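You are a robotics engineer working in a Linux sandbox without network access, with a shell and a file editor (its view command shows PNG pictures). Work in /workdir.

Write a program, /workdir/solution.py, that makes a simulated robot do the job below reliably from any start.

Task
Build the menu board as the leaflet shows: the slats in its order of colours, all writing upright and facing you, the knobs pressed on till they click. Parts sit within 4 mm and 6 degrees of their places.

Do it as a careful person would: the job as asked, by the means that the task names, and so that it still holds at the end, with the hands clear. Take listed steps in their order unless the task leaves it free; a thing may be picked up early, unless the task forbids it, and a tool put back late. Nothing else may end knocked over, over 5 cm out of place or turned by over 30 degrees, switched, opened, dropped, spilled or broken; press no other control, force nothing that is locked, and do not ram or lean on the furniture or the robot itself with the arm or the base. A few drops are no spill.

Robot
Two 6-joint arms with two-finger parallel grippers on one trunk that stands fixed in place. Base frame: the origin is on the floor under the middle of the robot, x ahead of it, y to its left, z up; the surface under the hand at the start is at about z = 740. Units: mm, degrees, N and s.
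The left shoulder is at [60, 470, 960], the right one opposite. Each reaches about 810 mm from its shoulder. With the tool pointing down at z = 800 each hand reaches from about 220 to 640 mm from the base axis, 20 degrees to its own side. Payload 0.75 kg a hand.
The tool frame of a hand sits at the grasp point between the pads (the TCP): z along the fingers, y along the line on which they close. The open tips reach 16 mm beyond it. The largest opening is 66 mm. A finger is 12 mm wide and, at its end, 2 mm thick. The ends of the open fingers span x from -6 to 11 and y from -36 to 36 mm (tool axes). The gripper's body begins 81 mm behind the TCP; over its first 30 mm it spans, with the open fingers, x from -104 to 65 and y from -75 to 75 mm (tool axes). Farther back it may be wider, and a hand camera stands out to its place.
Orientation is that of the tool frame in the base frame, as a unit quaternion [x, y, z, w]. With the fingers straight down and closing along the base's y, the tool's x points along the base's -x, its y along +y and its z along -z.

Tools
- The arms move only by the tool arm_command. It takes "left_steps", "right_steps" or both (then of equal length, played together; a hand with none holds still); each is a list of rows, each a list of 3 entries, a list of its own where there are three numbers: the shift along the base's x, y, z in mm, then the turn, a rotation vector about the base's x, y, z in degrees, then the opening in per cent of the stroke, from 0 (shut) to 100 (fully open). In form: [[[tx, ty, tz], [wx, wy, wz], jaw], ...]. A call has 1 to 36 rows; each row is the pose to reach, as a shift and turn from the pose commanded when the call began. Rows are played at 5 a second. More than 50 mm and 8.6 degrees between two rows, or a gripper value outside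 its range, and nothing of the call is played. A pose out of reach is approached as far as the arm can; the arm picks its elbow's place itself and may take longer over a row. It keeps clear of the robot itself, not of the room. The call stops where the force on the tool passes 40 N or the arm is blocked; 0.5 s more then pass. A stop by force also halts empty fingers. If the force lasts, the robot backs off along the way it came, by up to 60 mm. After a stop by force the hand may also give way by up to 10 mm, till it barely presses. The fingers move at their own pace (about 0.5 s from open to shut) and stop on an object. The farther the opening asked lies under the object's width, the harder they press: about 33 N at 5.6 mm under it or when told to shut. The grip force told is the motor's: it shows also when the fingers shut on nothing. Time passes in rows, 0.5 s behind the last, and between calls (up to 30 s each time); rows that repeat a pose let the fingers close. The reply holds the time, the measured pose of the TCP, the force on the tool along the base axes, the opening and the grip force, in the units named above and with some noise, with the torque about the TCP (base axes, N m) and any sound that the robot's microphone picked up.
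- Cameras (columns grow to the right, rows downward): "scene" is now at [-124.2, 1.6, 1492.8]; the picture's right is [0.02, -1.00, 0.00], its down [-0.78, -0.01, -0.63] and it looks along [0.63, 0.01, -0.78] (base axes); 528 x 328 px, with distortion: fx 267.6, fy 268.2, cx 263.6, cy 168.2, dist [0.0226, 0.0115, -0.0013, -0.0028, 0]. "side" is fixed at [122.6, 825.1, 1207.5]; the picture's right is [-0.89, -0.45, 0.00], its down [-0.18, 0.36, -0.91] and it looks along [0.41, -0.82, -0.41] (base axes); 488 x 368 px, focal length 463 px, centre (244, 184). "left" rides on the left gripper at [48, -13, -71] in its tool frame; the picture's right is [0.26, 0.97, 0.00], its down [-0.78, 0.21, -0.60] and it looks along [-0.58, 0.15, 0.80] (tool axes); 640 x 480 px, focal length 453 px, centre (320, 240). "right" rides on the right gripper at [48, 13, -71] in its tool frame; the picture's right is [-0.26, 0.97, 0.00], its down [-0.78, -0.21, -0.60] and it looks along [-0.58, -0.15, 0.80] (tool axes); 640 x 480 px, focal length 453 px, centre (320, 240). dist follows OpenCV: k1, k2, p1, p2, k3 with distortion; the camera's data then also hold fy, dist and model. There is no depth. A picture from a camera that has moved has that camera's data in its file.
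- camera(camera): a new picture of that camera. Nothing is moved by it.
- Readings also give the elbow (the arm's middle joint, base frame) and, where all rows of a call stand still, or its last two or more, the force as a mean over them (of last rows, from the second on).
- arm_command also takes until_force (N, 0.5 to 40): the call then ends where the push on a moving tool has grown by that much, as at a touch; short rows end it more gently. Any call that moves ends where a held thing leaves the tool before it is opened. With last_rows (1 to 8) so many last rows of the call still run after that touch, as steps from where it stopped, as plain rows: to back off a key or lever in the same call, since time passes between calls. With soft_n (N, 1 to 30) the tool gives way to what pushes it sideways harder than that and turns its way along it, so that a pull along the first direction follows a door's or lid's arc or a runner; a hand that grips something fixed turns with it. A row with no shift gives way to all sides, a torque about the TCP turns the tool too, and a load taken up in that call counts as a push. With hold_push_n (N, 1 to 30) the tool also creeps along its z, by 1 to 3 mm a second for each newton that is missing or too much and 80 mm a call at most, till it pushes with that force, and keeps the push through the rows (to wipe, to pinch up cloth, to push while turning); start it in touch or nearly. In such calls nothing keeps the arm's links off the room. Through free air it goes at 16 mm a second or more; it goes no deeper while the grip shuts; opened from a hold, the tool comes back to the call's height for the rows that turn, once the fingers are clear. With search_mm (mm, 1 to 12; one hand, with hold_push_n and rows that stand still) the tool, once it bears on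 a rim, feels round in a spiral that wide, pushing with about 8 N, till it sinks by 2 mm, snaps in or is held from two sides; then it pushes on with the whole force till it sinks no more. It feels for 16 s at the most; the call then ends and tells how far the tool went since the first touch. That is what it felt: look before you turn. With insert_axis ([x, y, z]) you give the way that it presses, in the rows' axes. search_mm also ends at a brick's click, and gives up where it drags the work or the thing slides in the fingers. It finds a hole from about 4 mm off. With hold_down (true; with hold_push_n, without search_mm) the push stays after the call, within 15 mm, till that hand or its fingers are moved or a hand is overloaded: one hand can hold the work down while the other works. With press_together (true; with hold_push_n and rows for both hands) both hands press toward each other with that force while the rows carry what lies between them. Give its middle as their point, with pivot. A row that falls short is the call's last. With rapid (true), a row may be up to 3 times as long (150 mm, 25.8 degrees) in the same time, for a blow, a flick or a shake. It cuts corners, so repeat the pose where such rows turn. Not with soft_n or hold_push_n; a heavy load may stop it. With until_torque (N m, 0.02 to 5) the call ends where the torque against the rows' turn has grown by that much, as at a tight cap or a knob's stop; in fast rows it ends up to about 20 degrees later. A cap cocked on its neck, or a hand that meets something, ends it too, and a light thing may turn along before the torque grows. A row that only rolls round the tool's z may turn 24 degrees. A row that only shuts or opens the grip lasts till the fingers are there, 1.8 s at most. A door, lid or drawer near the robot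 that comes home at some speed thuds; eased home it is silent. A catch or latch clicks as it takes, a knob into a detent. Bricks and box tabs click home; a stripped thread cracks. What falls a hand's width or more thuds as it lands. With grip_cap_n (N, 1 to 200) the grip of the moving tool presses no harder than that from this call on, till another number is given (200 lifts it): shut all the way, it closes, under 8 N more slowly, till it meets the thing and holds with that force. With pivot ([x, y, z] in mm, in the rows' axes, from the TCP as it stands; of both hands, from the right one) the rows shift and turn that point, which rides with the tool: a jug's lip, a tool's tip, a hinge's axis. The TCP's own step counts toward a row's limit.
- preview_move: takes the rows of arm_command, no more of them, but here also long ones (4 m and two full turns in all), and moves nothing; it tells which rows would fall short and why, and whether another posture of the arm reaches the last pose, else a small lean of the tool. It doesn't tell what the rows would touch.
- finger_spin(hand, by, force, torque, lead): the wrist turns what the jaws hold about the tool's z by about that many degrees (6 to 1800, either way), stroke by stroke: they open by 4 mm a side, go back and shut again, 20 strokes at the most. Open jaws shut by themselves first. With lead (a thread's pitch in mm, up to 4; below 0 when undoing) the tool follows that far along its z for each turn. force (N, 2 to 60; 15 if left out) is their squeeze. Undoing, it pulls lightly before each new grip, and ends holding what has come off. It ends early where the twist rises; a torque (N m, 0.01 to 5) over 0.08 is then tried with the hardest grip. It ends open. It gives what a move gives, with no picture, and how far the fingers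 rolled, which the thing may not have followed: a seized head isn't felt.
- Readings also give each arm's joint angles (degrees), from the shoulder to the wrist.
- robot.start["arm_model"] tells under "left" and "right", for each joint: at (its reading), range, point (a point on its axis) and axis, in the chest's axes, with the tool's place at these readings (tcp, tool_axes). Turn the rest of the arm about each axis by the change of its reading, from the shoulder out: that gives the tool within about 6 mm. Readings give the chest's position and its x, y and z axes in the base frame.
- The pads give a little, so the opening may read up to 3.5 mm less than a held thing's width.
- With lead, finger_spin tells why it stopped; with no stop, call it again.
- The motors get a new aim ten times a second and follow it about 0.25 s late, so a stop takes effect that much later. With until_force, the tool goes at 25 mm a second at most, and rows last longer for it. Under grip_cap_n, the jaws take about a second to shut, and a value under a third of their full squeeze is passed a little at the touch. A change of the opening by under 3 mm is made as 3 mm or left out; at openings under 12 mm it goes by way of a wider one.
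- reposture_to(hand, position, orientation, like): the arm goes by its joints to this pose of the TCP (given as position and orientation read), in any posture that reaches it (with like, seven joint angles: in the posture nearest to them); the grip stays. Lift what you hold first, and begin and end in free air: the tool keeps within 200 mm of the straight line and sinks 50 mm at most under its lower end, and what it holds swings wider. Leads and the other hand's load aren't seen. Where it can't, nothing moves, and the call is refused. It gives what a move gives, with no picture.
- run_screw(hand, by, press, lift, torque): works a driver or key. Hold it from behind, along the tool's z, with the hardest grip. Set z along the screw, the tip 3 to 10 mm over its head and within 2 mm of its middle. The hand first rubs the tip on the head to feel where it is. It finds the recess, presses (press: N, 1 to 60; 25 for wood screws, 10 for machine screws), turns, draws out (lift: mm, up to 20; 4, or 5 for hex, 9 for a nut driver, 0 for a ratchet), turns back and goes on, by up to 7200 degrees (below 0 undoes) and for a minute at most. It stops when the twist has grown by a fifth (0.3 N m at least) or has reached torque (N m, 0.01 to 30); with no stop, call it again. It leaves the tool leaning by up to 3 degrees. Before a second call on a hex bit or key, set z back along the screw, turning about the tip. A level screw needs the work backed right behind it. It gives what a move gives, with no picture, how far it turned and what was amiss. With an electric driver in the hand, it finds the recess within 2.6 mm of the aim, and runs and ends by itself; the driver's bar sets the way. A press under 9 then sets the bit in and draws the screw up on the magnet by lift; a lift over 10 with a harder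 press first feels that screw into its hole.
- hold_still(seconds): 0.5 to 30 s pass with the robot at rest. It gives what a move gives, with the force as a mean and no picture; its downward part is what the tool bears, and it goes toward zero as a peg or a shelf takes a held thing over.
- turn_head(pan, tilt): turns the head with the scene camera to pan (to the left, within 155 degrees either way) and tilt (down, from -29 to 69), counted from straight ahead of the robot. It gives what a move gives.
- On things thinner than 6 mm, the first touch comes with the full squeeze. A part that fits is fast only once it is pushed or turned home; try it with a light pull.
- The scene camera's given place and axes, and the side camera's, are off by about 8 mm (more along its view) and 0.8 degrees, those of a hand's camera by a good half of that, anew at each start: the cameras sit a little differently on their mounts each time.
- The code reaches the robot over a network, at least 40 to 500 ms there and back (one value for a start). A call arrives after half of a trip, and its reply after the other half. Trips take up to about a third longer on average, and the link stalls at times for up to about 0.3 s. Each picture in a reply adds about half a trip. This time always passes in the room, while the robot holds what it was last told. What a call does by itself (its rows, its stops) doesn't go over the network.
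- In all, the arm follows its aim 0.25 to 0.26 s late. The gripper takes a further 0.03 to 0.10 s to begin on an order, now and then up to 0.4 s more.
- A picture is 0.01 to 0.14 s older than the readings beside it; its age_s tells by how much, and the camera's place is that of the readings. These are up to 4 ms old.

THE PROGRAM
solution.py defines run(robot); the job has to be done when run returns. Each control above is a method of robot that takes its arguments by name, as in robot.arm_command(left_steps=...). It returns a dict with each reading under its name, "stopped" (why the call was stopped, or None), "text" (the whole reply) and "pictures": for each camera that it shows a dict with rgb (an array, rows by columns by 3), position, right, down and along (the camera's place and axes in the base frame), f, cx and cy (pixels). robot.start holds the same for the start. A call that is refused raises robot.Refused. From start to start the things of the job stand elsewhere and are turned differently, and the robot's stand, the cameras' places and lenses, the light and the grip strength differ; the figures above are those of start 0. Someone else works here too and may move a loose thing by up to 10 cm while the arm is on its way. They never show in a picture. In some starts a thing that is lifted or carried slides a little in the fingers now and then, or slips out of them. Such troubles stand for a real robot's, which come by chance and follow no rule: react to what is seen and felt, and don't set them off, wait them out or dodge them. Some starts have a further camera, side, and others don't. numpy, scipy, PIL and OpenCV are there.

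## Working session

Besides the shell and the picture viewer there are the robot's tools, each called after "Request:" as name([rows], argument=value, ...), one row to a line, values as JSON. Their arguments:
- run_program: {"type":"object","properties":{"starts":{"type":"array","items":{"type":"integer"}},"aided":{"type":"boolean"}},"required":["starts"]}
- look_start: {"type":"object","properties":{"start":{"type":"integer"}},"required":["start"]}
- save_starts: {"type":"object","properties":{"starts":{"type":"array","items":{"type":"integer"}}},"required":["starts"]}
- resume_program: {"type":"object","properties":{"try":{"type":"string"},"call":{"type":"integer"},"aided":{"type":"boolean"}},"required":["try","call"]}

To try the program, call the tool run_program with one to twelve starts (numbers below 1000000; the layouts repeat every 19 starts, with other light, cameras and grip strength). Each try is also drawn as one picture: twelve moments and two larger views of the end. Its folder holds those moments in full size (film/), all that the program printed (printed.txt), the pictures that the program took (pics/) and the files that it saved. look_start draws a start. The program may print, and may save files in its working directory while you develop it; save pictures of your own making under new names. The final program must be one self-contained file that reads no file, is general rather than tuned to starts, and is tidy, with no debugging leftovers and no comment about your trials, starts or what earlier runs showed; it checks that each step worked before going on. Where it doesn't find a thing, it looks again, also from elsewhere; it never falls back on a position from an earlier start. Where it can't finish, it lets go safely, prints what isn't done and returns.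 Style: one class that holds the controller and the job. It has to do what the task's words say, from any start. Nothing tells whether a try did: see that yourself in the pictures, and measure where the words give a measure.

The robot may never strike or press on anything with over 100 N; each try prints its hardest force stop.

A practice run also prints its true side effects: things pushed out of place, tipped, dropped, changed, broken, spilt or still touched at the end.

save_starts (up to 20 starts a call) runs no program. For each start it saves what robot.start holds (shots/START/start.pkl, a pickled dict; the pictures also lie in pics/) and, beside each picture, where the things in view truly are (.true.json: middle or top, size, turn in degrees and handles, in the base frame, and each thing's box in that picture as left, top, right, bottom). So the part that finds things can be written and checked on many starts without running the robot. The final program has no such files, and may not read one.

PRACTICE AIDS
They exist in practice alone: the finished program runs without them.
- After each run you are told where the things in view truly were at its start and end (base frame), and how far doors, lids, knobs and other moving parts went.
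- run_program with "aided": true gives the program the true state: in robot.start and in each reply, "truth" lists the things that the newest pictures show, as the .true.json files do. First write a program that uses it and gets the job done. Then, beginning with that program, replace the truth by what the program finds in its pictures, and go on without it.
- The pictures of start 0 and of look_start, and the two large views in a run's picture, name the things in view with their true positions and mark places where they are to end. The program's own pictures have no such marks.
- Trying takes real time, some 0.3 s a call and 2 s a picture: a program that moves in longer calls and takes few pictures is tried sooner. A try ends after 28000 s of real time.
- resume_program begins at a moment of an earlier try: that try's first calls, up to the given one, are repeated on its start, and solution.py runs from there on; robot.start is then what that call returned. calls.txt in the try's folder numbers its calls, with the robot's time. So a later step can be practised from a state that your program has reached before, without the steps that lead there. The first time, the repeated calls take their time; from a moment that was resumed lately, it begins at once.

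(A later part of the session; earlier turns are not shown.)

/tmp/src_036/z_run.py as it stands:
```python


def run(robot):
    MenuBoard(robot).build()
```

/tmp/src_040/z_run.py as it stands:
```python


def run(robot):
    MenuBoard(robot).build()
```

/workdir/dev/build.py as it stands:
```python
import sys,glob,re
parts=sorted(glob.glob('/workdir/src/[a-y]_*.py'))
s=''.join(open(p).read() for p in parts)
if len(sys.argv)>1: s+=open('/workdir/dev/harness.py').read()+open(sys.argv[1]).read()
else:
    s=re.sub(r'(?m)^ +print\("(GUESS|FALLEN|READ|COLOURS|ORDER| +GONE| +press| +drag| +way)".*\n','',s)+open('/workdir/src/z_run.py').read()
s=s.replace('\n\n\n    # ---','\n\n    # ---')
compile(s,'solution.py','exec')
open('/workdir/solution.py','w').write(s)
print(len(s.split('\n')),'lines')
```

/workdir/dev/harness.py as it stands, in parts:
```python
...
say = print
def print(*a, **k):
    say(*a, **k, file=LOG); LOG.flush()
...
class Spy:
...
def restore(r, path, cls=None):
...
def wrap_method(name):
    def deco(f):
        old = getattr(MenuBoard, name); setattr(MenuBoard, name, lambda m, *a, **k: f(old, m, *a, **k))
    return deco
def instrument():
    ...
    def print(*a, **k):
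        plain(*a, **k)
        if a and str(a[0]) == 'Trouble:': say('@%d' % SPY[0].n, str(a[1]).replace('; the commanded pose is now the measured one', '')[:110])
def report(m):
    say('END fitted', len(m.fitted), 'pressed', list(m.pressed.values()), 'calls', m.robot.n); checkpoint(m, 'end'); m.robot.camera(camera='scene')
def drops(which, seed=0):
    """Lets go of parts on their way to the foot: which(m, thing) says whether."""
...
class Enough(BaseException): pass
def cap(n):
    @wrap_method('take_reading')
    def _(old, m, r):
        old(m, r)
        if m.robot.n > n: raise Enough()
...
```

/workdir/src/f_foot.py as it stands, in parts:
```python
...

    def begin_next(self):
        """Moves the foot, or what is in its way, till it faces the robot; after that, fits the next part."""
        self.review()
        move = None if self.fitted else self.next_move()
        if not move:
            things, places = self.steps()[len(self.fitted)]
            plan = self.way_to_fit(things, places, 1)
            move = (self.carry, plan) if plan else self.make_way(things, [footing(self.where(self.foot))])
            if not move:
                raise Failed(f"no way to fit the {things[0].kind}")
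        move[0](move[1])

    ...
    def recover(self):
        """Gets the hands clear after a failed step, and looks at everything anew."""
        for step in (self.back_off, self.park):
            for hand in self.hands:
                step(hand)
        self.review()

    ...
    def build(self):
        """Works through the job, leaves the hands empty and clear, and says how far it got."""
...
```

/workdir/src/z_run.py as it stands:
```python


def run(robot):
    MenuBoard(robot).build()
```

```bash
cd /workdir; cat src/e_lost.py
```

```text
    # ------------------------------------------------------------ fallen parts

    def lose(self, thing, seats):
        """From now on the part is looked for round where it is; it may also have dropped into one of the seats (base, place)."""
        self.attach(thing, None, self.where(thing), spread(0, 0))
        self.forget(thing)
        thing.fallen, thing.seats = thing is not self.rail, [seat for seat in seats if seat[0]]
        if not thing.fallen:
            self.lay_flat(thing)

    def miss(self, thing):
        """Fails the step because the thing isn't in its place. A part that is missed time and again is taken to have fallen."""
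        thing.sure = (thing.parent or thing).sure = False
        if self.setbacks > 2 and thing in self.parts and thing is not self.rail:
            self.lose(thing, [(thing.parent, thing.pose)])
        raise Failed(f"the {thing.kind} isn't where it should be")

    def add_clues(self, view, thing):
        """Notes in a view which pixels speak for or against the part, and how far away the known things are there."""
        eye, paint, step = view.T[:3, 3], thing.solids[0].paint, 4 if view.hand else 2
        pixels = grid(*(np.arange(0, size, step) + step / 2 for size in view.size))[:, None, :2]
        rays = cv2.undistortPoints((pixels - view.centre) / view.f, np.eye(3), None if view.dist is None else np.array(view.dist))[:, 0]
        rays, placed = np.c_[rays, np.ones(len(rays))] @ view.T[:3, :3].T, self.placed(self.things + view.fingers)
        depth, which = cast(eye, rays, placed)
        table = (eye[2] - TABLE) / np.maximum(-rays[:, 2], 0.05)
        points = eye + np.minimum(depth, table)[:, None] * rays
        silent = np.isin(np.array([body.paint for body, _ in placed] + [-1])[which], (paint, PLAIN)) | self.hidden_by_robot(view, points)
        view.depth, silent = (cv2.resize(np.float32(value).reshape(-1, view.size[1] // step).T, view.size, interpolation=cv2.INTER_NEAREST)
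                              for value in (np.minimum(depth, 9999), silent))
        millimetre, like = view.f[0] / np.median(table[table < 2.5 * table.min()]), view.maps[paint]
        if paint == DARK:
            like = ramp(cv2.morphologyEx(like, cv2.MORPH_TOPHAT, np.ones((int(45 * millimetre),) * 2)), 0.5, 1.1) * (1 - view.maps[TINTED])
        elif paint != WOOD:
            like = cv2.morphologyEx(like, cv2.MORPH_CLOSE, np.ones((int(2 * millimetre) * 2 + 1,) * 2))
        view.clues = (2 * like - 1) * (1 - cv2.dilate(silent, np.ones((step + 3,) * 2)))
        return view

    def stands_in(self, post, base, place):
        """Tells by its outline whether a post has dropped into a hole, as little of its colour shows against the wood there."""
        last = self.where(post)
        self.things.append(post)
        self.attach(post, base, place, spread((1, 1, 0.2), 1))
        post.fallen = not self.saw(self.view_of(apply(self.where(post), corners_of(post.solids)), 250, low=25), post)
        if post.fallen:
            self.attach(post, None, last, spread(0, 0))
            self.forget(post)
        return not post.fallen

    def find_fallen(self, thing):
        """Finds a part that has slipped out, however it lies, from more and more views round where it fell."""
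        for hand in self.hands:
            self.park(hand)
            self.set_gap(hand, 66)
        if thing in self.posts and any(self.stands_in(thing, *seat) for seat in thing.seats):
            return
        last, views = self.where(thing), [self.add_clues(self.look(), thing)]
        reach = 150 if thing in self.knobs else 70
        weight = np.exp(-cdist(self.PATCHES[:, :2], [last[:2, 3]])[:, 0] / reach) * (self.PATCHES[:, 0] > self.front - 30)
        near, points = cdist(self.PATCHES, self.PATCHES) < 120, None
        spots = np.vstack([self.SPOTS + (0, 0, height) for height in (5, 18, 35)] + [last[:3, 3] + self.random.normal(0, (30, 30, 70), (8000, 3))])
        spots = spots[(spots[:, 0] > self.front - 50) & (spots[:, 0] < 750) & (spots[:, 2] > TABLE)]
        for _ in range(14):
            chosen = near[(near @ weight).argmax()]
            aimed = points is not None
            view = self.view_of(points if aimed else self.PATCHES[chosen], 230 if aimed else 330, low=40 if aimed else 60)
            weight[self.shown(view, self.PATCHES)] *= 0.1
            weight[chosen] *= 0.7
            views.append(self.add_clues(view, thing))
            promise = sum(clue_at(view, spots) for view in views) - cdist(spots[:, :2], [last[:2, 3]])[:, 0] / (8 * reach)
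            T, score = likeliest(thing.solids, views, spots[np.argsort(-promise)[:300]], self.random)
            backed = np.array([backing([view], T[None], *skin(thing.solids, 500))[0] for view in views[1:]])
            print("FALLEN", thing.kind, show(T), round(score, 2), backed)
            points = apply(T, corners_of(thing.solids)) if score > 0.03 and backed.min() > -0.03 else None
            if aimed and points is not None and (backed > 0.05).sum() > 1:
                return self.adopt(thing, T, last)
        thing.fallen = thing not in self.knobs
        raise Failed(f"the {thing.kind} that slipped out can't be found")

    def adopt(self, thing, T, last):
        """Takes a fallen part to be at T, or in the seat that this fits; a slat is taken to point as it last did till it has been read."""
        self.things.append(thing)
        for base, place in thing.seats:
            place = place @ frame((inv(self.where(base) @ place) @ T)[0, 3] * X * (thing in self.slats and base is not self.foot))
            if misfit(thing.solids, T, self.where(base) @ place) < 6:
                thing.fallen = False
                return self.attach(thing, base, place, spread((2, 0.5, 2), 0.5))
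        thing.read = thing not in self.slats
        self.attach(thing, None, max(T @ self.FLIPS[:1 if thing.read else 4], key=lambda T: 3 * T[:3, 0] @ last[:3, 0] + T[2, 2]), spread(0, 0))
        self.lay_flat(thing)

    FLIPS = np.array([np.eye(4), *(turn(axis, np.pi) for axis in (X, Y, Z))])

    def tell_attitude(self, post, view):
        """Turns the estimate of a fallen post end for end, or a quarter round, as its outline fits best; tells whether that is clear."""
        def fit(flip):
            self.attach(post, None, self.where(post) @ frame(-8.6 * Z) @ flip @ frame(8.6 * Z), spread(0, 0))
            self.lay_flat(post)
            self.match(view, [post])
            good, count, _ = view.matched.get(post, (0, 0, False))
            return good / max(count, 50)
        flips, scores = [flip @ turn(Z, roll) for flip in self.FLIPS[:2] for roll in (0, np.pi / 2)], []
        for flip in flips:
            with self.in_thought():
                scores.append(fit(flip))
        print("READ post", np.array(scores))
        return fit(flips[np.argmax(scores)]) > max(0.8, sorted(scores)[-2] + 0.06)

    def face(self, view, slat, T):
        """How pale the front of a slat at T shows, millimetre by millimetre; nan where it doesn't show."""
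        half = int(slat.solids[0].half[0]) - 3
        points = apply(T, [(x, -3.1, z) for z in range(-13, 14) for x in range(-half, half + 1)])
        away = points - view.T[:3, 3]
        shown = self.shown(view, points, 0.995, -10) & (away @ T[:3, 1] > 0.4 * np.linalg.norm(away, axis=1))
        pale = np.full(len(points), np.nan)
        colours = pixels_at(view, np.moveaxis(cv2.GaussianBlur(view.rgb, (0, 0), 1.2), 2, 0), points[shown]) + 4
        pale[shown] = colours.min(0) / colours.max(0)
        return pale.reshape(27, -1)

    def view_of_fronts(self, slats, hands=None):
        points = np.vstack([apply(self.where(slat), np.linspace(-0.8, 0.8, 5)[:, None] * slat.solids[0].half * X - 4 * Y) for slat in slats])
        return self.view_of(points, 200, hands, low=20, facing=-self.where(slats[0])[:3, 1])

    def note_writing(self, slats):
        """Keeps a picture of each slat's writing, to tell its top from its bottom if it should fall."""
        faces = {slat: [] for slat in slats}
        for _ in range(3):
            unread = [slat for slat in slats if not any(np.isfinite(face).mean() > 0.6 for face in faces[slat])]
            view = unread and self.view_of_fronts(unread)
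            for slat in unread:
                faces[slat].append(self.face(view, slat, self.where(slat)))
                slat.writing = max(faces[slat], key=lambda face: np.isfinite(face).sum())

    def read_slat(self, slat, view):
        """Turns the estimate of a slat so that its writing is as it was in the rack, or else hidden. Gives that turn; None if no face shows."""
        scores = np.array([likeness(slat.writing, self.face(view, slat, T)) for T in self.where(slat) @ self.FLIPS])
        print("READ", slat.kind, scores)
        if np.isnan(scores).all():
            return None
        flip = self.FLIPS[np.nan_to_num(scores, nan=0.35).argmax()]
        self.turn_round(slat, flip)
        slat.read = slat.read or np.nanmax(scores) > 0.35
        return flip

    def right_way_up(self, plan):
        """Reads with the other hand a slat that was picked up face down and is now held over its place."""
        slat, other = plan.thing, self.other(plan.hand)
        for _ in range(3):
            flip = self.read_slat(slat, self.view_of_fronts([slat], [other]))
            if flip is not None:
                plan.home = plan.home[0], plan.home[1] @ flip
                return slat.read and np.trace(flip) > 3
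        raise Failed(f"the {slat.kind} can't be read")

    def watch(self, plan):
        """Has the other hand look on while a part goes in that was picked up lying, since its own hand's camera then looks past the seat."""
        lowest = apply(self.where(plan.base) @ plan.place, corners_of(plan.thing.solids)[::2]) + plan.entry * Z
        self.view_of(np.vstack([lowest, lowest + 40 * Z]), 180, [self.other(plan.hand)], low=20)
        plan.eyes.append(self.other(plan.hand))

    def way_to_rake(self, thing):
        """A plan, or None, to draw a fallen part with a fingertip to where there is room to pick it up."""
        start, lengths = self.where(thing), np.arange(0, 161, 8)
        shifts = lengths[:, None, None] * (rot(np.outer(np.arange(0, 360, 15) * DEG, Z)) @ X)
        ends = start[:3, 3] + shifts
        room = self.room_round(thing, frame(shifts) @ start)
        free = (np.minimum.accumulate(room) > min(room[0, 0] - 1.5, 3)) & (ends[..., 0] > self.front + 25) & (np.abs(ends[..., 1]) < 480)
        overhead = self.room_at((ends * (1, 1, 0) + (TABLE + 100) * Z).reshape(-1, 3), self.things, 35).reshape(room.shape)
        cost = np.where(free & (lengths[:, None] >= 24), lengths[:, None] / 10 - np.minimum(room, 35) - overhead / 3, np.inf).ravel()
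        cost += self.random.uniform(0, 3 * self.shifted[thing], len(cost))
        shifts, above, plans = shifts.reshape(-1, 3), start[:3, 3] + 300 * Z, []
        tools = pokes(above - Z * cast(above, -Z[None], self.placed([thing]))[0])[0]
        while np.isfinite(cost).any():
            shift = shifts[cost.argmin()]
            cost[np.linalg.norm(shifts - shift, axis=1) < 25] = np.inf
            end = settled(thing.solids, frame(shift) @ start)
            shift, options = (end - start)[:3, 3], []
            for hand in self.hands:
                q = np.array([self.joints(hand, frame(p) @ tools) for p in (35 * Z, 0 * Z, shift * (0.5, 0.5, 0), shift + 2 * Z, shift + 40 * Z)])
                free = np.flatnonzero(slack(q).min(0) > 2 * DEG)
                room = self.clearance(hand, q[:, free].reshape(-1, 6), 0, [thing], alone=True).reshape(5, -1).min(0) if len(free) else free
                options += [(strain(q[:, i]).mean() + 50 * tools[i, 2, 2], hand, tools[i]) for i in free[room > 4]]
            if options:
                _, hand, tool = min(options, key=lambda option: option[0])
                plans.append(Record(thing=thing, hand=hand, tool=inv(start) @ tool, shift=shift))
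                with self.in_thought():
                    self.attach(thing, None, end, spread(0, 0))
                    if self.way_to_move(thing, None, end[None], 0, 4):
                        return plans[-1]
        return plans[0] if plans else None

    def rake(self, plan):
        """Draws a fallen part along under the lightly pressing fingertips; it is then looked for anew."""
        hand, thing = plan.hand, plan.thing
        self.touch(hand, thing, plan.tool)
        shifts = np.vstack([np.linspace(0 * Z, -5 * Z, 3), np.linspace(0 * Z, plan.shift, int(np.linalg.norm(plan.shift) / 6) + 2) - 5 * Z])
        self.follow(hand, self.joints(hand, frame(shifts) @ self.where(thing) @ plan.tool), learn=False)
        self.attach(thing, None, frame(plan.shift) @ self.where(thing), spread(0, 0))
        self.rise(hand, 45)
        self.lose(thing, [])
```

```bash
cd /workdir; cat > dev/res.sh <<'EOF'
#!/bin/bash
# res.sh 027_start0/ck_0560.pkl [r] [drop condition] [seed] [stop after n fitted] [cap calls] : builds a program that resumes from a checkpoint
cat > /tmp/e_res.py <<F
def run(robot):
    instrument();drops(lambda m,t: ${3:-False}, ${4:-0});m=restore(Spy(robot),'$1');m.dropped=[]
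    cap(m.robot.n+${6:-110})
    @wrap_method('begin_next')
    def _(old,m):
        if len(m.fitted)>=${5:-99}: raise Enough()
        old(m)
    try:
        if '$2'=='r':
            try: m.recover()
            except Failed as e: say('recover failed',e)
        m.build()
    except Enough: pass
    m.robot.n=0
    report(m)
F
python3 /workdir/dev/build.py /tmp/e_res.py
EOF
dev/res.sh 044_start68/ck_0409.pkl n False 0 8 90
```

```text
2243 lines
```

Request:
resume_program(try="044_start68", call=409, aided=true)

```text
start 68: the program ran to its end; ended at 866 s after 92 calls; force stops 0; side effects: none; picture: runs/045_start68/film.png
truly, at the start (base frame, mm): menu board foot middle [455.0, 41.0, 755.0], turned -83.0 degrees; grooved post middle [273.0, -311.0, 839.0], turned -118.0 degrees; grooved post middle [344.0, -348.0, 839.0], turned -118.0 degrees; grooved post middle [415.0, -385.0, 839.0], turned -118.0 degrees; dish slat middle [364.0, 296.0, 761.0], turned -94.0 degrees; dish slat middle [245.0, 305.0, 761.0], turned -94.0 degrees; dish slat middle [424.0, 292.0, 761.0], turned -94.0 degrees; dish slat middle [305.0, 300.0, 761.0], turned -94.0 degrees; price slat middle [423.0, -208.0, 761.0], turned -86.0 degrees; price slat middle [542.0, -199.0, 761.0], turned -86.0 degrees; price slat middle [363.0, -213.0, 761.0], turned -86.0 degrees; price slat middle [483.0, -204.0, 761.0], turned -86.0 degrees; top rail middle [296.0, 17.0, 753.0], turned 90.0 degrees; post knob middle [286.0, -225.0, 753.0], turned -89.0 degrees; post knob middle [221.0, -68.0, 753.0], turned 93.0 degrees; post knob middle [356.0, -77.0, 753.0], turned -38.0 degrees
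truly, at the end (base frame, mm): menu board foot middle [444.0, 17.0, 755.0], turned -91.0 degrees; grooved post middle [443.0, -107.0, 843.0], turned 89.0 degrees; grooved post middle [444.0, -29.0, 843.0], turned 90.0 degrees; grooved post middle [445.0, 140.0, 843.0], turned -91.0 degrees; dish slat middle [444.0, 55.0, 786.0], turned -90.0 degrees; dish slat middle [445.0, 57.0, 818.0], turned -90.0 degrees; dish slat middle [424.0, 64.0, 784.0], turned -87.0 degrees; dish slat middle [302.0, 301.0, 761.0], turned -94.0 degrees; price slat middle [444.0, -67.0, 786.0], turned -90.0 degrees; price slat middle [443.0, -69.0, 818.0], turned -91.0 degrees; price slat middle [357.0, -215.0, 761.0], turned -85.0 degrees; price slat middle [477.0, -206.0, 761.0], turned -86.0 degrees; top rail middle [296.0, 17.0, 753.0], turned 90.0 degrees; post knob middle [286.0, -225.0, 753.0], turned -89.0 degrees; post knob middle [221.0, -68.0, 753.0], turned 93.0 degrees; post knob middle [356.0, -77.0, 753.0], turned -38.0 degrees
@461 the dish isn't where it should be
@476 the dish isn't where it should be
@494 the dish isn't where it should be
END fitted 7 pressed [] calls 0
```

```bash
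cd /workdir; cat runs/045_start68/log.txt | cut -c1-260 | head -90
```

```text
    look 410 scene !dish:13/33 !dish:10/34 !dish:0/31 !post:14/24 !price:9/17 !price:2/15 !price:0/15
FIT dish call 410 t 687 left cost 78 low 42 grip [-24.2  14.    0. ] yaw -126.0 tilt 90.0
    look 423 left !foot:14/36
READ dish [0.91  nan 0.24  nan]
    look 439 right !dish:10/18
      inch left dish at [0.13 0.24 6.83] want [-0.09 -0.15 -2.2 ] got [-0.69  0.18 -3.37] dcmd [-0.02  0.34 -0.94  0.04  0.19  0.1 ] dq [-0.02  0.41 -0.09  0.04  0.11  0.09] lag [-0.32 -0.46 -0.25 -0.54  0.17  0.23] f [-7.0, 3.1, 2.3]
      inch left dish at [-0.56  0.42  3.46] want [ 0.36 -0.27 -2.2 ] got [-0.1   0.1  -2.37] dcmd [-0.01  0.39 -0.35  0.   -0.02  0.04] dq [-0.    0.43 -0.35  0.    0.14  0.11] lag [-0.32 -0.53 -1.09 -0.54  0.26  0.23] f [-6.9, 3.6, 1.5]
      inch left dish at [-0.65  0.52  1.09] want [ 0.42 -0.34 -0.6 ] got [ 1.01 -0.6   0.06] dcmd [-0.01  0.13 -0.15 -0.04 -0.24 -0.03] dq [-0.    0.18 -0.45 -0.02 -0.09 -0.03] lag [-0.33 -0.58 -1.1  -0.53  0.1   0.17] f [-7.6, 3.0, 1.9]
      inch left dish at [ 0.36 -0.07  1.15] want [-0.23  0.05 -2.2 ] got [-0.36 -0.16 -2.71] dcmd [-0.    0.17  0.79  0.12 -0.06  0.28] dq [-0.01 -0.    0.57  0.02 -0.26  0.82] lag [-0.33 -0.63 -0.8  -0.56 -0.05  0.17] f [1.3, 0.4, 0.3]
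      inch left dish at [-0.   -0.23 -1.56] want [ 0.    0.15 -2.2 ] got [-0.41 -0.03 -2.76] dcmd [ 0.01  0.37 -0.99  0.06  0.25  0.07] dq [-0.03  0.54 -0.46 -0.01  0.19 -0.24] lag [-0.33 -0.46 -0.58 -0.46  0.15 -0.37] f [-7.7, 3.7, 1.7]
   feel 445 True steps 5 [0. 0.] [ 0.25 -0.46 -4.32] [-7.7, 3.7, 1.7]
   est [448.2  58.  850.7] yaw -90.4 tilt 0.1 true [445.  57. 818.] yaw -91 tilt 0 | foot [447.8  18.6 755.7] yaw -90.4 tilt 0.1 true [444.  17. 755.] yaw -91 tilt 0
    look 458 left !dish:3/71
    look 461 left !dish:0/18 !dish:0/78
Trouble: the dish isn't where it should be
RECOVER call 461
    look 465 scene !dish:15/30 !dish:11/34 !dish:0/31 !price:8/17 !price:2/15 !price:0/15 !dish:0/34
    look 468 left !dish:0/22
    look 470 left !dish:0/22
    look 473 left !dish:0/30 !dish:0/78
    look 476 left !dish:0/18 !dish:0/68
Trouble: the dish isn't where it should be
RECOVER call 476
    look 481 scene !dish:13/32 !dish:10/34 !dish:0/31 !price:8/17 !price:3/15 !dish:0/34
    look 484 left !dish:0/61
    look 486 left !dish:0/61
    look 490 left !dish rack:7/16 !dish:0/86
    look 494 left !dish:0/18 !dish:0/65
Trouble: the dish isn't where it should be
RECOVER call 494
    look 498 scene !dish:13/32 !dish:11/34 !dish:0/31 !price:10/17 !price:2/15 !dish:0/34
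```

View /workdir/runs/045_start68/film.png

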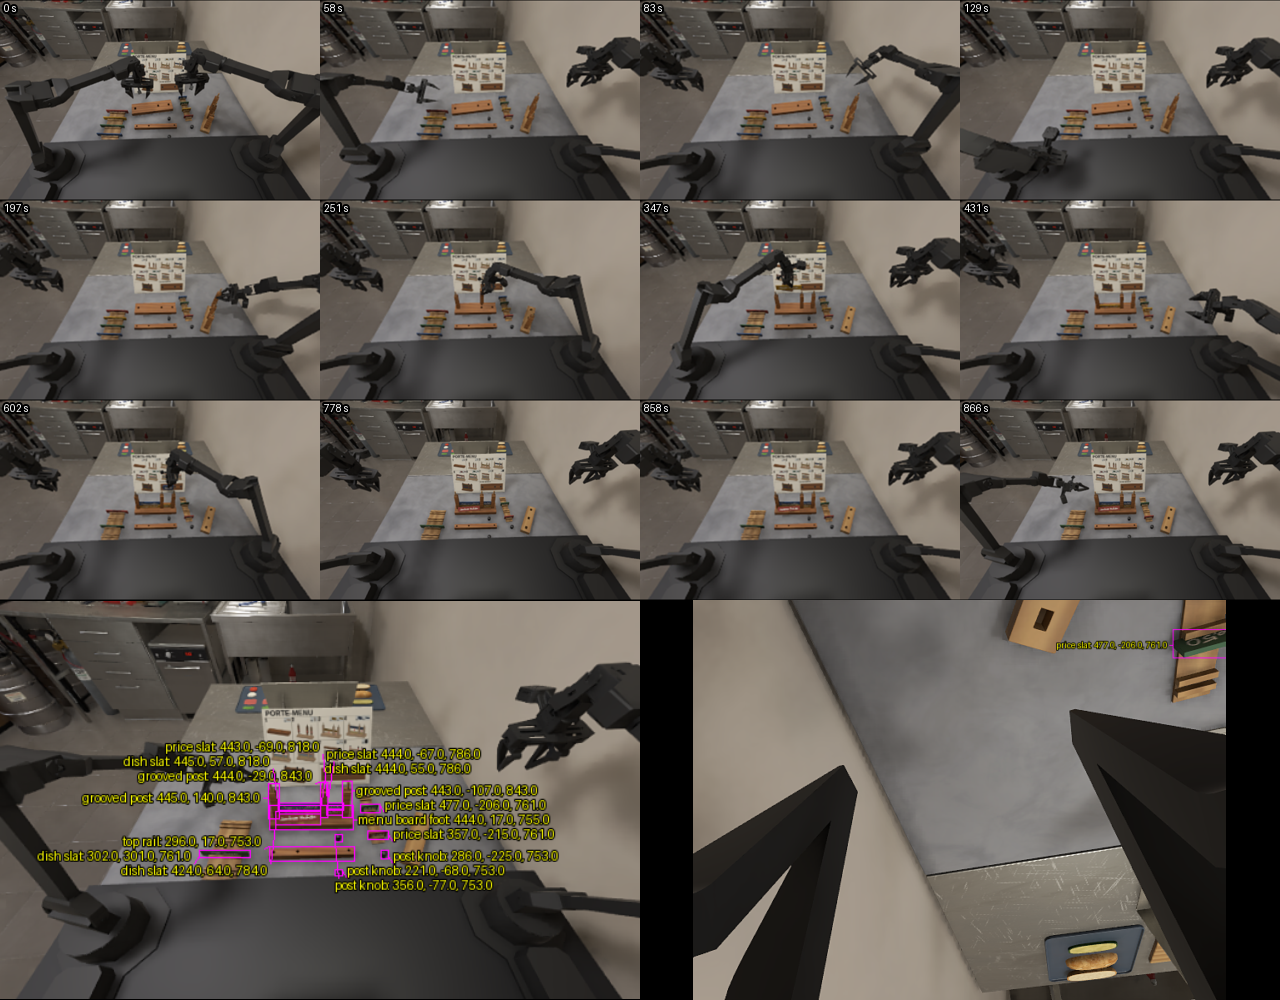

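```bash
cd /workdir; ls runs/045_start68/ | head -50; cat runs/045_start68/calls.txt | sed -n 425,462p | cut -c1-200; cat dev/ov.py
```

```text
calls.txt
ck_0409.pkl
ck_0453.pkl
ck_0461r.pkl
ck_0468.pkl
ck_0476r.pkl
ck_0484.pkl
ck_0494r.pkl
ck_end.pkl
film
film.png
log.txt
pics
printed.txt
solution.py
v0410.jpg
v0414.jpg
v0417.jpg
v0423.jpg
v0426.jpg
v0430.jpg
v0433.jpg
v0437.jpg
v0439.jpg
v0447.jpg
v0449.jpg
v0455.jpg
v0458.jpg
v0461.jpg
v0465.jpg
v0468.jpg
v0470.jpg
v0473.jpg
v0476.jpg
v0481.jpg
v0484.jpg
v0486.jpg
v0490.jpg
v0494.jpg
v0498.jpg
425 711.0 s hold_still
426 711.1 s camera
427 719.4 s arm_command
428 721.6 s arm_command
429 722.8 s hold_still
430 722.9 s camera
431 727.7 s arm_command
432 728.9 s hold_still
433 729.0 s camera
434 730.3 s arm_command
435 731.7 s arm_command
436 732.9 s hold_still
437 733.0 s camera
438 734.3 s hold_still
439 734.4 s camera
440 735.8 s arm_command
441 736.6 s arm_command
442 737.4 s arm_command
443 738.2 s arm_command
444 739.1 s arm_command
445 739.9 s arm_command
446 741.0 s hold_still
447 741.2 s camera
448 742.5 s hold_still
449 742.7 s camera
450 750.8 s arm_command
451 752.5 s arm_command
452 753.9 s arm_command
453 756.1 s arm_command
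454 757.2 s hold_still
455 757.3 s camera
456 762.7 s arm_command
457 763.8 s hold_still
458 764.0 s camera
459 770.7 s arm_command
460 771.8 s hold_still
461 771.9 s camera
462 773.3 s reposture_to
import cv2,numpy as np,glob,sys
run,a,b=sys.argv[1],int(sys.argv[2]),int(sys.argv[3])
fs=[f for f in sorted(glob.glob('/workdir/runs/%s/v[0-9]*.jpg'%run)) if a<=int(f[-8:-4])<=b][:9]
ims=[]
for f in fs:
    im=cv2.resize(cv2.imread(f),(600,450));cv2.putText(im,f[-9:],(5,18),0,.6,(0,255,255),2);ims.append(im)
ims+=[np.zeros_like(ims[0])]*(-len(ims)%3)
cv2.imwrite(sys.argv[4],np.vstack([np.hstack(ims[i:i+3]) for i in range(0,len(ims),3)]))
```

```bash
cd /workdir; python3 dev/ov.py 045_start68 426 461 dev/a.png
```

```text
(no output)
```

View /workdir/dev/a.png

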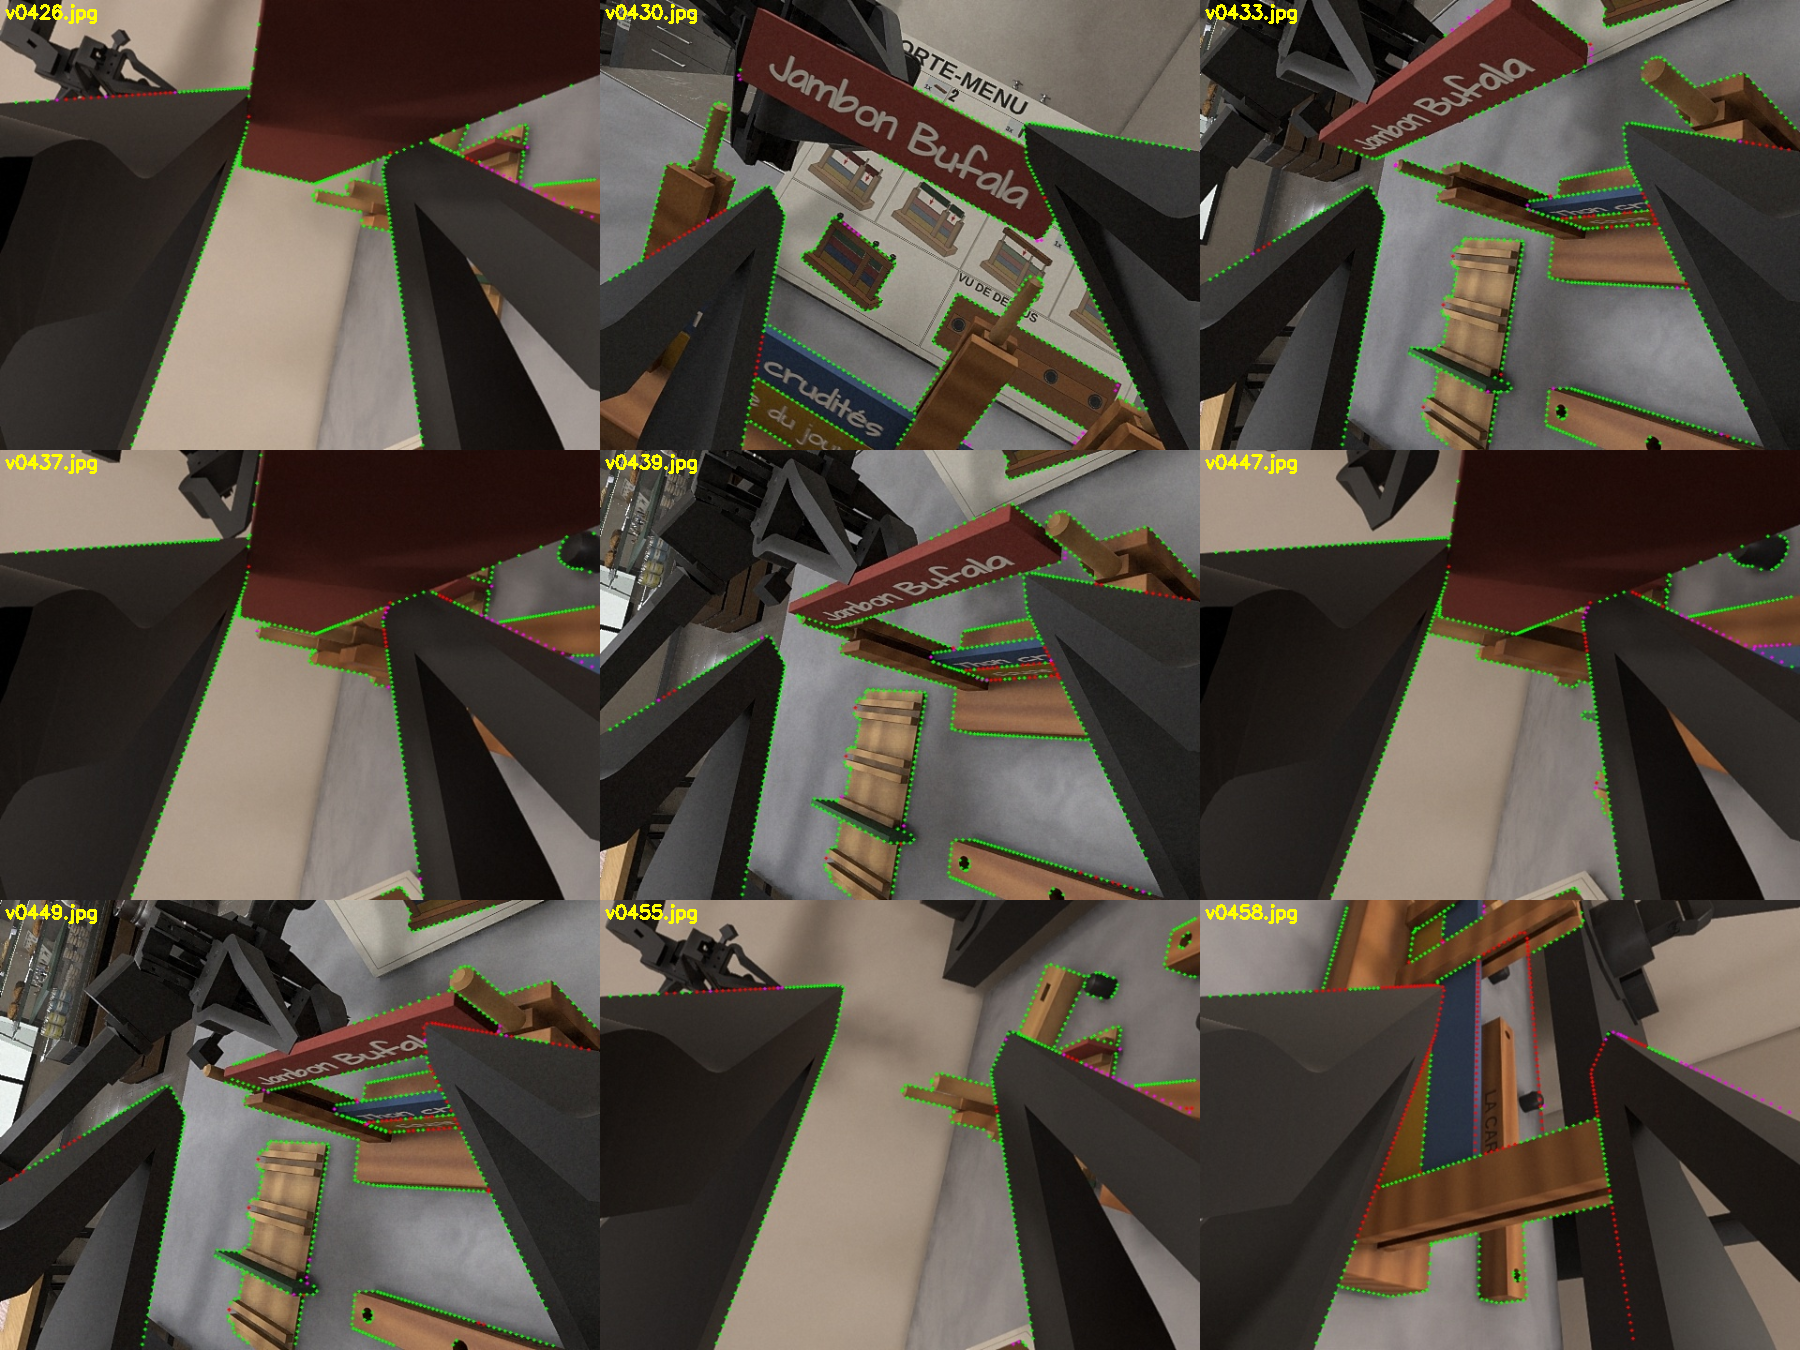

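```bash
cd /workdir; python3 - <<'E'
import cv2,numpy as np,glob
fs=sorted(glob.glob('runs/045_start68/pics/*.png'));print(fs)
E
cat src/a_geo.py | sed -n 1,260p
```

```text
['runs/045_start68/pics/454_left.png', 'runs/045_start68/pics/455_scene.png', 'runs/045_start68/pics/459_left.png', 'runs/045_start68/pics/462_left.png', 'runs/045_start68/pics/468_left.png', 'runs/045_start68/pics/471_left.png', 'runs/045_start68/pics/475_right.png', 'runs/045_start68/pics/479_right.png', 'runs/045_start68/pics/483_left.png', 'runs/045_start68/pics/485_right.png', 'runs/045_start68/pics/493_left.png', 'runs/045_start68/pics/495_right.png', 'runs/045_start68/pics/501_left.png', 'runs/045_start68/pics/504_left.png', 'runs/045_start68/pics/508_left.png', 'runs/045_start68/pics/512_scene.png', 'runs/045_start68/pics/515_left.png', 'runs/045_start68/pics/517_left.png', 'runs/045_start68/pics/520_left.png', 'runs/045_start68/pics/523_left.png', 'runs/045_start68/pics/528_scene.png', 'runs/045_start68/pics/531_left.png', 'runs/045_start68/pics/533_left.png', 'runs/045_start68/pics/537_left.png', 'runs/045_start68/pics/541_left.png', 'runs/045_start68/pics/546_scene.png', 'runs/045_start68/pics/549_scene.png']
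"""Builds the menu board: foot, three posts, four pairs of slats, top rail and three knobs.

The parts' known shapes are fitted to the outlines in the pictures. One Kalman filter holds the parts' places together
with the errors of both arms and of the cameras, so every picture also calibrates the robot. Moves are planned against
these estimates and corrected for the joints' friction. Lengths are in mm, angles in radians unless a name says otherwise.
"""
import collections
import contextlib
import itertools
from types import SimpleNamespace

import cv2
import numpy as np
from scipy.sparse.csgraph import dijkstra
from scipy.spatial import ConvexHull
from scipy.spatial.distance import cdist
from scipy.spatial.transform import Rotation

DEG = np.pi / 180
X, Y, Z = np.eye(3)
TABLE = 740.0
WOOD, YELLOW, BLUE, RED, GREEN, TINTED, DARK, PLAIN = range(8)
COLOURS = {YELLOW: "yellow", BLUE: "blue", RED: "red", GREEN: "green"}
HOLES = (-124.0, 45.0, 124.0)
SLOTS = (-90.0, -30.0, 30.0, 90.0)
PADS, TIPS = (3.0, 0.0, 10.0), (3.6, 0.0, 17.5)  # the middle of the pads and of the fingertips in the tool frame
STANDS = {"foot": 15, "rail": 13, "knob": 13, "leaflet": 39}
HOVER = collections.defaultdict(lambda: 55, post=85)  # from how high a hand comes down on a thing
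BOTTOM = {"post": -93, "dish": -16, "price": -16, "rail": -13, "knob": -13}
BANDS = [[(x, -0.1, z - 0.16 * (x + 213)) for x in range(-228, -197, 3)] for z in (-8.2, 0.8, 9.8, 18.8)]  # the slats in the leaflet's last drawing
RIM = {"post": 15, "dish": 144, "price": 144, "rail": 181, "knob": 181}  # where a part first meets its seat, over the foot's middle


class Record(SimpleNamespace):
    """Named values, compared by identity."""
    __eq__, __hash__ = object.__eq__, object.__hash__


class Failed(Exception):
    """A step did not work."""


# ---------------------------------------------------------------- frames

def rot(vector):
    return Rotation.from_rotvec(vector).as_matrix()


def rotvec(R):
    return Rotation.from_matrix(R).as_rotvec()


def frame(p=(0, 0, 0), R=np.eye(3)):
    """Homogeneous frame(s); p and R may be stacks."""
    p = np.asarray(p, float)
    T = np.zeros(np.broadcast_shapes(p.shape[:-1], R.shape[:-2]) + (4, 4))
    T[..., :3, :3], T[..., :3, 3], T[..., 3, 3] = R, p, 1
    return T


def turn(axis, angle):
    return frame(R=rot(np.multiply.outer(angle, axis)))


def inv(T):
    R = np.swapaxes(T[..., :3, :3], -1, -2)
    return frame(-(R @ T[..., :3, 3:])[..., 0], R)


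def apply(T, points):
    return np.asarray(points, float) @ np.swapaxes(T[..., :3, :3], -1, -2) + T[..., None, :3, 3]


def adjoint(T):
    """Takes a small shift and turn in T's own axes to a twist about the base origin."""
    R = T[:3, :3]
    return np.block([[R, np.cross(T[:3, 3], R.T).T], [np.zeros((3, 3)), R]])


def apart(A, B):
    """Distance and angle between two frames."""
    return np.linalg.norm(A[:3, 3] - B[:3, 3]), np.linalg.norm(rotvec(A[:3, :3] @ B[:3, :3].T))


def level(T):
    """The frame at T with the room's axes."""
    return frame(T[:3, 3])


def between(A, B, share):
    """Frames on the straight way from A to B."""
    share = np.asarray(share, float)[:, None]
    return frame(A[:3, 3] + share * (B - A)[:3, 3], rot(share * rotvec(B[:3, :3] @ A[:3, :3].T)) @ A[:3, :3])


def heading(T):
    return np.arctan2(T[1, 0], T[0, 0])


def wrap(angle):
    return (angle + np.pi) % (2 * np.pi) - np.pi


def spread(shift, degrees):
    """Standard deviations of a pose along and about its own axes."""
    return np.r_[np.broadcast_to(shift, 3), np.broadcast_to(degrees, 3) * DEG]


# ---------------------------------------------------------------- shapes

def solid(points, paint):
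    points = np.array(points, float)
    hull = ConvexHull(points)
    faces = hull.equations
    edges = [(*np.delete(hull.simplices[f], k), f, g) for f, near in enumerate(hull.neighbors)
             for k, g in enumerate(near) if g > f and faces[f, :3] @ faces[g, :3] < 0.99999]
    middle = (points.min(0) + points.max(0)) / 2
    return Record(points=points, faces=faces, triangles=points[hull.simplices], edges=np.array(edges), planes=np.unique(faces.round(6), axis=0),
                  paint=paint, middle=middle, half=points.max(0) - middle, radius=np.linalg.norm(points - middle, axis=1).max())


def box(x, y, z, paint, bevel=0.0):
    corners = np.array(list(itertools.product(x, y, z)), float)
    if bevel:
        inward = np.sign(corners.mean(0) - corners) * bevel
        corners = np.vstack([corners + inward * axes for axes in 1 - np.eye(3)])
    return solid(corners, paint)


def round_solid(profile, paint, x=0.0):
    angles = np.arange(16) * np.pi / 8
    return solid([(x + r * np.cos(a), r * np.sin(a), z) for r, z in profile for a in angles], paint)


def shape(kind, paint=None):
    """The convex solids of a thing in its own frame: x along its length, z up, the writing towards -y."""
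    if kind == "foot":
        return [box((-150, 150), (-45, 45), (-15, 15), WOOD, 1.5)] + [box((x - 6.7, x + 6.7), (-9.5, 9.5), (15, 15.05), DARK) for x in HOLES]
    if kind == "rail":
        return [box((-140, 140), (-14, 14), (-13, 13), WOOD, 0.4)] + [round_solid([(5.2, 13), (5.2, 13.05)], DARK, x) for x in HOLES]
    if kind == "post":
        cheek = ((12, -73), (12, 55.8), (5.5, 55.8), (3.75, 49.8), (3.75, -73))
        return [solid([(x, side * y, z) for x in (-12, 12) for y, z in cheek], WOOD) for side in (-1, 1)] + [
            box((-5.5, 5.5), (-3.75, 3.75), (-73, 55.8), WOOD), round_solid([(4, 55.8), (4, 91), (2.5, 93)], WOOD),
            box((-6, 6), (-9, 9), (-93, -73), WOOD)]
    if kind == "knob":
        return [round_solid([(10.35, -13), (10.35, -2.7)], DARK), round_solid([(10.35, -2.7), (11.25, 3.2), (9.4, 10), (3, 12.6)], DARK)]
    if kind in ("dish", "price"):
        half = 77.5 if kind == "dish" else 32.5
        return [box((-half, half), (-3, 3), (-16, 16), paint)]
    if kind == "leaflet":
        drawings = (itertools.product((-90.7, 90.7), (-27.8, 27.8)), ((-242.3, 35.5), (-160.3, 23.8), (-162.7, -17.2), (-241.7, -7.2)),
                    ((-250, -19.8), (-249.7, -12.8), (-242, -6.5), (-154, -16.8), (-154.3, -24.5), (-164.7, -34.5)))
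        return [box((-314, 106), (0, 120), (-45.5, 251.5), PLAIN)] + [solid([(x, y, z) for x, z in corners for y in (-0.05, 0)], WOOD) for corners in drawings]
    if kind == "post rack":
        return [box((-28, 28), (-110, 110), (0, 26), WOOD)]
    width = (-54.2, 54.2) if kind == "dish rack" else (-22.5, 22.5)
    return [box(width, (-115, 115), (0, 5), paint)] + [box(width, (y - 11.65, y + 11.65), (5, 15.2), paint) for y in SLOTS]


def points_of(solids):
    return np.vstack([body.points for body in solids])


def corners_of(solids):
    points = points_of(solids)
    return np.array(list(itertools.product(*zip(points.min(0), points.max(0)))))


def skin(solids, count):
    """About so many points that are spread evenly over the outside of a thing, and their normals."""
    triangles, normals = np.vstack([body.triangles for body in solids]), np.vstack([body.faces[:, :3] for body in solids])
    areas = np.linalg.norm(np.cross(triangles[:, 1] - triangles[:, 0], triangles[:, 2] - triangles[:, 0]), axis=1).cumsum()
    k = np.searchsorted(areas, (np.arange(count) + 0.5) / count * areas[-1])
    shares = np.diff(np.sort(np.outer(np.arange(count), (0.7549, 0.5698)) % 1), prepend=0, append=1)
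    points, normals = np.einsum("nk,nkc->nc", shares, triangles[k]), normals[k]
    inner = np.any([((points + 8 * normals) @ body.planes[:, :3].T + body.planes[:, 3] < 0).all(1) for body in solids], axis=0)
    return points[~inner], normals[~inner]


def misfit(solids, A, B):
    """How far a thing at A is from filling the room that it does at B."""
    return cdist(apply(A, points_of(solids)), apply(B, points_of(solids))).min(1).max()


def settled(solids, T):
    """The frame of a thing at T once its lowest side lies on the table."""
    up = T[:3, np.abs(T[2, :3]).argmax()]
    R = rot(np.cross(up, Z) * np.sign(up[2]) / np.sinc(np.arccos(min(abs(up[2]), 1)) / np.pi)) @ T[:3, :3]
    return frame((*T[:2, 3], TABLE - (points_of(solids) @ R[2]).min()), R)


def standing(kind):
    """A thing's frame when it stands on a spot of the table."""
    return frame(STANDS.get(kind, 0) * Z) @ turn(X, -30 * DEG * (kind == "leaflet"))


def fan(point, turns, leans):
    """Frames at a point that look down, turned about the vertical and leant about their y (degrees)."""
    return np.array([frame(point, rot(a * DEG * Z) @ rot((180 + lean) * DEG * Y)) for a in turns for lean in leans])


def pokes(point):
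    """Tool frames that touch a point from above with the fingers shut, and for each the corner of the fingertips that does."""
    pads = fan(point, range(0, 360, 15), range(-40, 41, 10))
    corners = np.c_[TIPS[0] - 5 * np.sign(pads[:, 2, 0].round(3)), np.tile(TIPS[1:], (len(pads), 1))]
    return pads @ frame(-corners), corners


def holds(kind, flat):
    """Ways to hold a thing that is upright or lies flat: the frames between the pads in its own frame, a cost for each, and the width held."""
    if kind == "post":
        pads = np.vstack([fan((0, 0, z), (0, 90, 180, 270), range(-60 - 70 * flat, 61 + 70 * flat, 10)) for z in (26, 32) + (44, -10, -50) * flat])
        return pads, 20 * np.abs(pads[:, 0, 1]) + 2 * np.abs(pads[:, 2, 3] - 26).clip(0, 15), 24
    if kind == "knob":  # leant a little the other way, the camera would look along the knob, whose flank then mirrors the table
        return fan((0, 0, 3), range(0, 360, 15), [*range(-130, 1, 10), *range(70, 131, 10)] if flat else range(-50, 1, 10)), 0, 22
    if kind == "rail":
        pads = np.vstack([fan((x, 0, z), (0, 180), range(-60, 61, 10)) for x in (0, -15, 15) for z in (2, 6)])
        x, _, z = np.moveaxis(apply(inv(pads), [(x, 0, 13) for x in HOLES]), -1, 0)
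        blind = (np.abs(np.arctan2(45 - x, 81 + z) - 36 * DEG) > 22 * DEG).all(1)  # no hole in the camera's view
        return pads, 2 * np.abs(pads[:, 0, 3]) + 2 * (pads[:, 2, 3] - 2) + 40 * blind, 28
    if flat:  # by its edges, with the fingertips as deep as its underside
        places = (0, -10, 10, -20, 20, -45, 45, -68, 68) if kind == "dish" else (0, -7, 7, -14, 14, -25, 25)
        pads = np.vstack([turn(X, side * np.pi / 2) @ fan((x, 0, 0), (0, 180), range(-54, 55, 9)) for side in (-1, 1) for x in places])
        back = 7.5 + (5.3 * np.abs(pads[:, 0, 2]) - 3) / np.abs(pads[:, 1, 2])
        return pads @ frame(-np.outer(back, Z)), 1.5 * np.abs(pads[:, 0, 3]), 32
    pads = np.vstack([fan((x, 0, 10.5), (0, 180), range(-40, 41, 5)) for x in ((0, -20, 20) if kind == "dish" else (0,))])
    return pads, 0.2 * np.abs(pads[:, 0, 3]), 6


def on_table(x, y, yaw, height):
    return frame(np.stack(np.broadcast_arrays(x, y, TABLE + height), -1)) @ turn(Z, yaw)


def footing(T):
    """The x, y and yaw of a thing on the table."""
    return T[0, 3], T[1, 3], heading(T)


def wheeled(pose, end, drive, spin):
    """The foot's x, y and yaw after the held end has moved it as friction allows: along itself, or round a point past its middle."""
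    x, y, yaw = pose
    ahead, back = drive - 65 * end, 65 * end
    return x + ahead * np.cos(yaw) + back * np.cos(yaw + spin), y + ahead * np.sin(yaw) + back * np.sin(yaw + spin), yaw + spin


def finger_shapes(gap):
    """Both fingers in the tool frame: a wedge each, and the bulge at its root."""
    wedge = [(x, y, 17.5) for x in (-1.4, 8.6) for y in (0.05, 1.75)] + [(-21.9, 5.75, -40), (-21.9, 26.9, -40), (24.85, 5.75, -40), (20.15, 26.9, -40)]
    bulge = [(x, y, z) for x, z in ((24, -40), (27, -45), (27, -52), (20, -62), (-24, -62), (-24, -40)) for y in (5.5, 42)]
    return [solid([(x, side * (gap / 2 + y), z) for x, y, z in points], paint)
            for side in (-1, 1) for points, paint in ((wedge, DARK), (bulge, PLAIN))]


def chain(start, end):
    """Overlapping balls (x, y, z, radius) from one ball to another."""
    start, end = np.array(start, float), np.array(end, float)
    length, balls, share = np.linalg.norm((end - start)[:3]), [end], 0.0
    while share < 1:
        balls.append(start + share * (end - start))
```

```bash
cd /workdir; python3 - <<'E'
import cv2,numpy as np,glob
a=cv2.imread('runs/045_start68/pics/495_right.png');b=cv2.imread('runs/045_start68/pics/493_left.png')
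c=cv2.imread('runs/045_start68/pics/485_right.png');d=cv2.imread('runs/045_start68/pics/483_left.png')
g=lambda im:np.uint8(255*(im/255.)**0.7)
A=cv2.resize(g(a)[40:280,180:640],None,fx=2,fy=2,interpolation=cv2.INTER_CUBIC);B=cv2.resize(g(b)[100:340,180:640],None,fx=2,fy=2,interpolation=cv2.INTER_CUBIC)
C=cv2.resize(g(c)[40:280,180:640],None,fx=2,fy=2,interpolation=cv2.INTER_CUBIC);D=cv2.resize(g(d)[100:340,180:640],None,fx=2,fy=2,interpolation=cv2.INTER_CUBIC)
cv2.imwrite('dev/a.png',np.vstack([np.hstack([C,D]),np.hstack([A,B])]))
E
cat runs/045_start68/log.txt | sed -n 1,6p | cut -c1-200; sed -n 455,475p runs/045_start68/calls.txt
```

```text
    look 410 scene !dish:13/33 !dish:10/34 !dish:0/31 !post:14/24 !price:9/17 !price:2/15 !price:0/15
FIT dish call 410 t 687 left cost 78 low 42 grip [-24.2  14.    0. ] yaw -126.0 tilt 90.0
    look 423 left !foot:14/36
READ dish [0.91  nan 0.24  nan]
    look 439 right !dish:10/18
      inch left dish at [0.13 0.24 6.83] want [-0.09 -0.15 -2.2 ] got [-0.69  0.18 -3.37] dcmd [-0.02  0.34 -0.94  0.04  0.19  0.1 ] dq [-0.02  0.41 -0.09  0.04  0.11  0.09] lag [-0.32 -0.46 -0.25 -0.
455 757.3 s camera
456 762.7 s arm_command
457 763.8 s hold_still
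458 764.0 s camera
459 770.7 s arm_command
460 771.8 s hold_still
461 771.9 s camera
462 773.3 s reposture_to
463 774.2 s reposture_to
464 778.0 s arm_command
465 778.2 s camera
466 785.6 s arm_command
467 786.8 s hold_still
468 786.9 s camera
469 788.4 s hold_still
470 788.5 s camera
471 794.4 s arm_command
472 795.5 s hold_still
473 795.6 s camera
474 800.9 s arm_command
475 802.0 s hold_still
```

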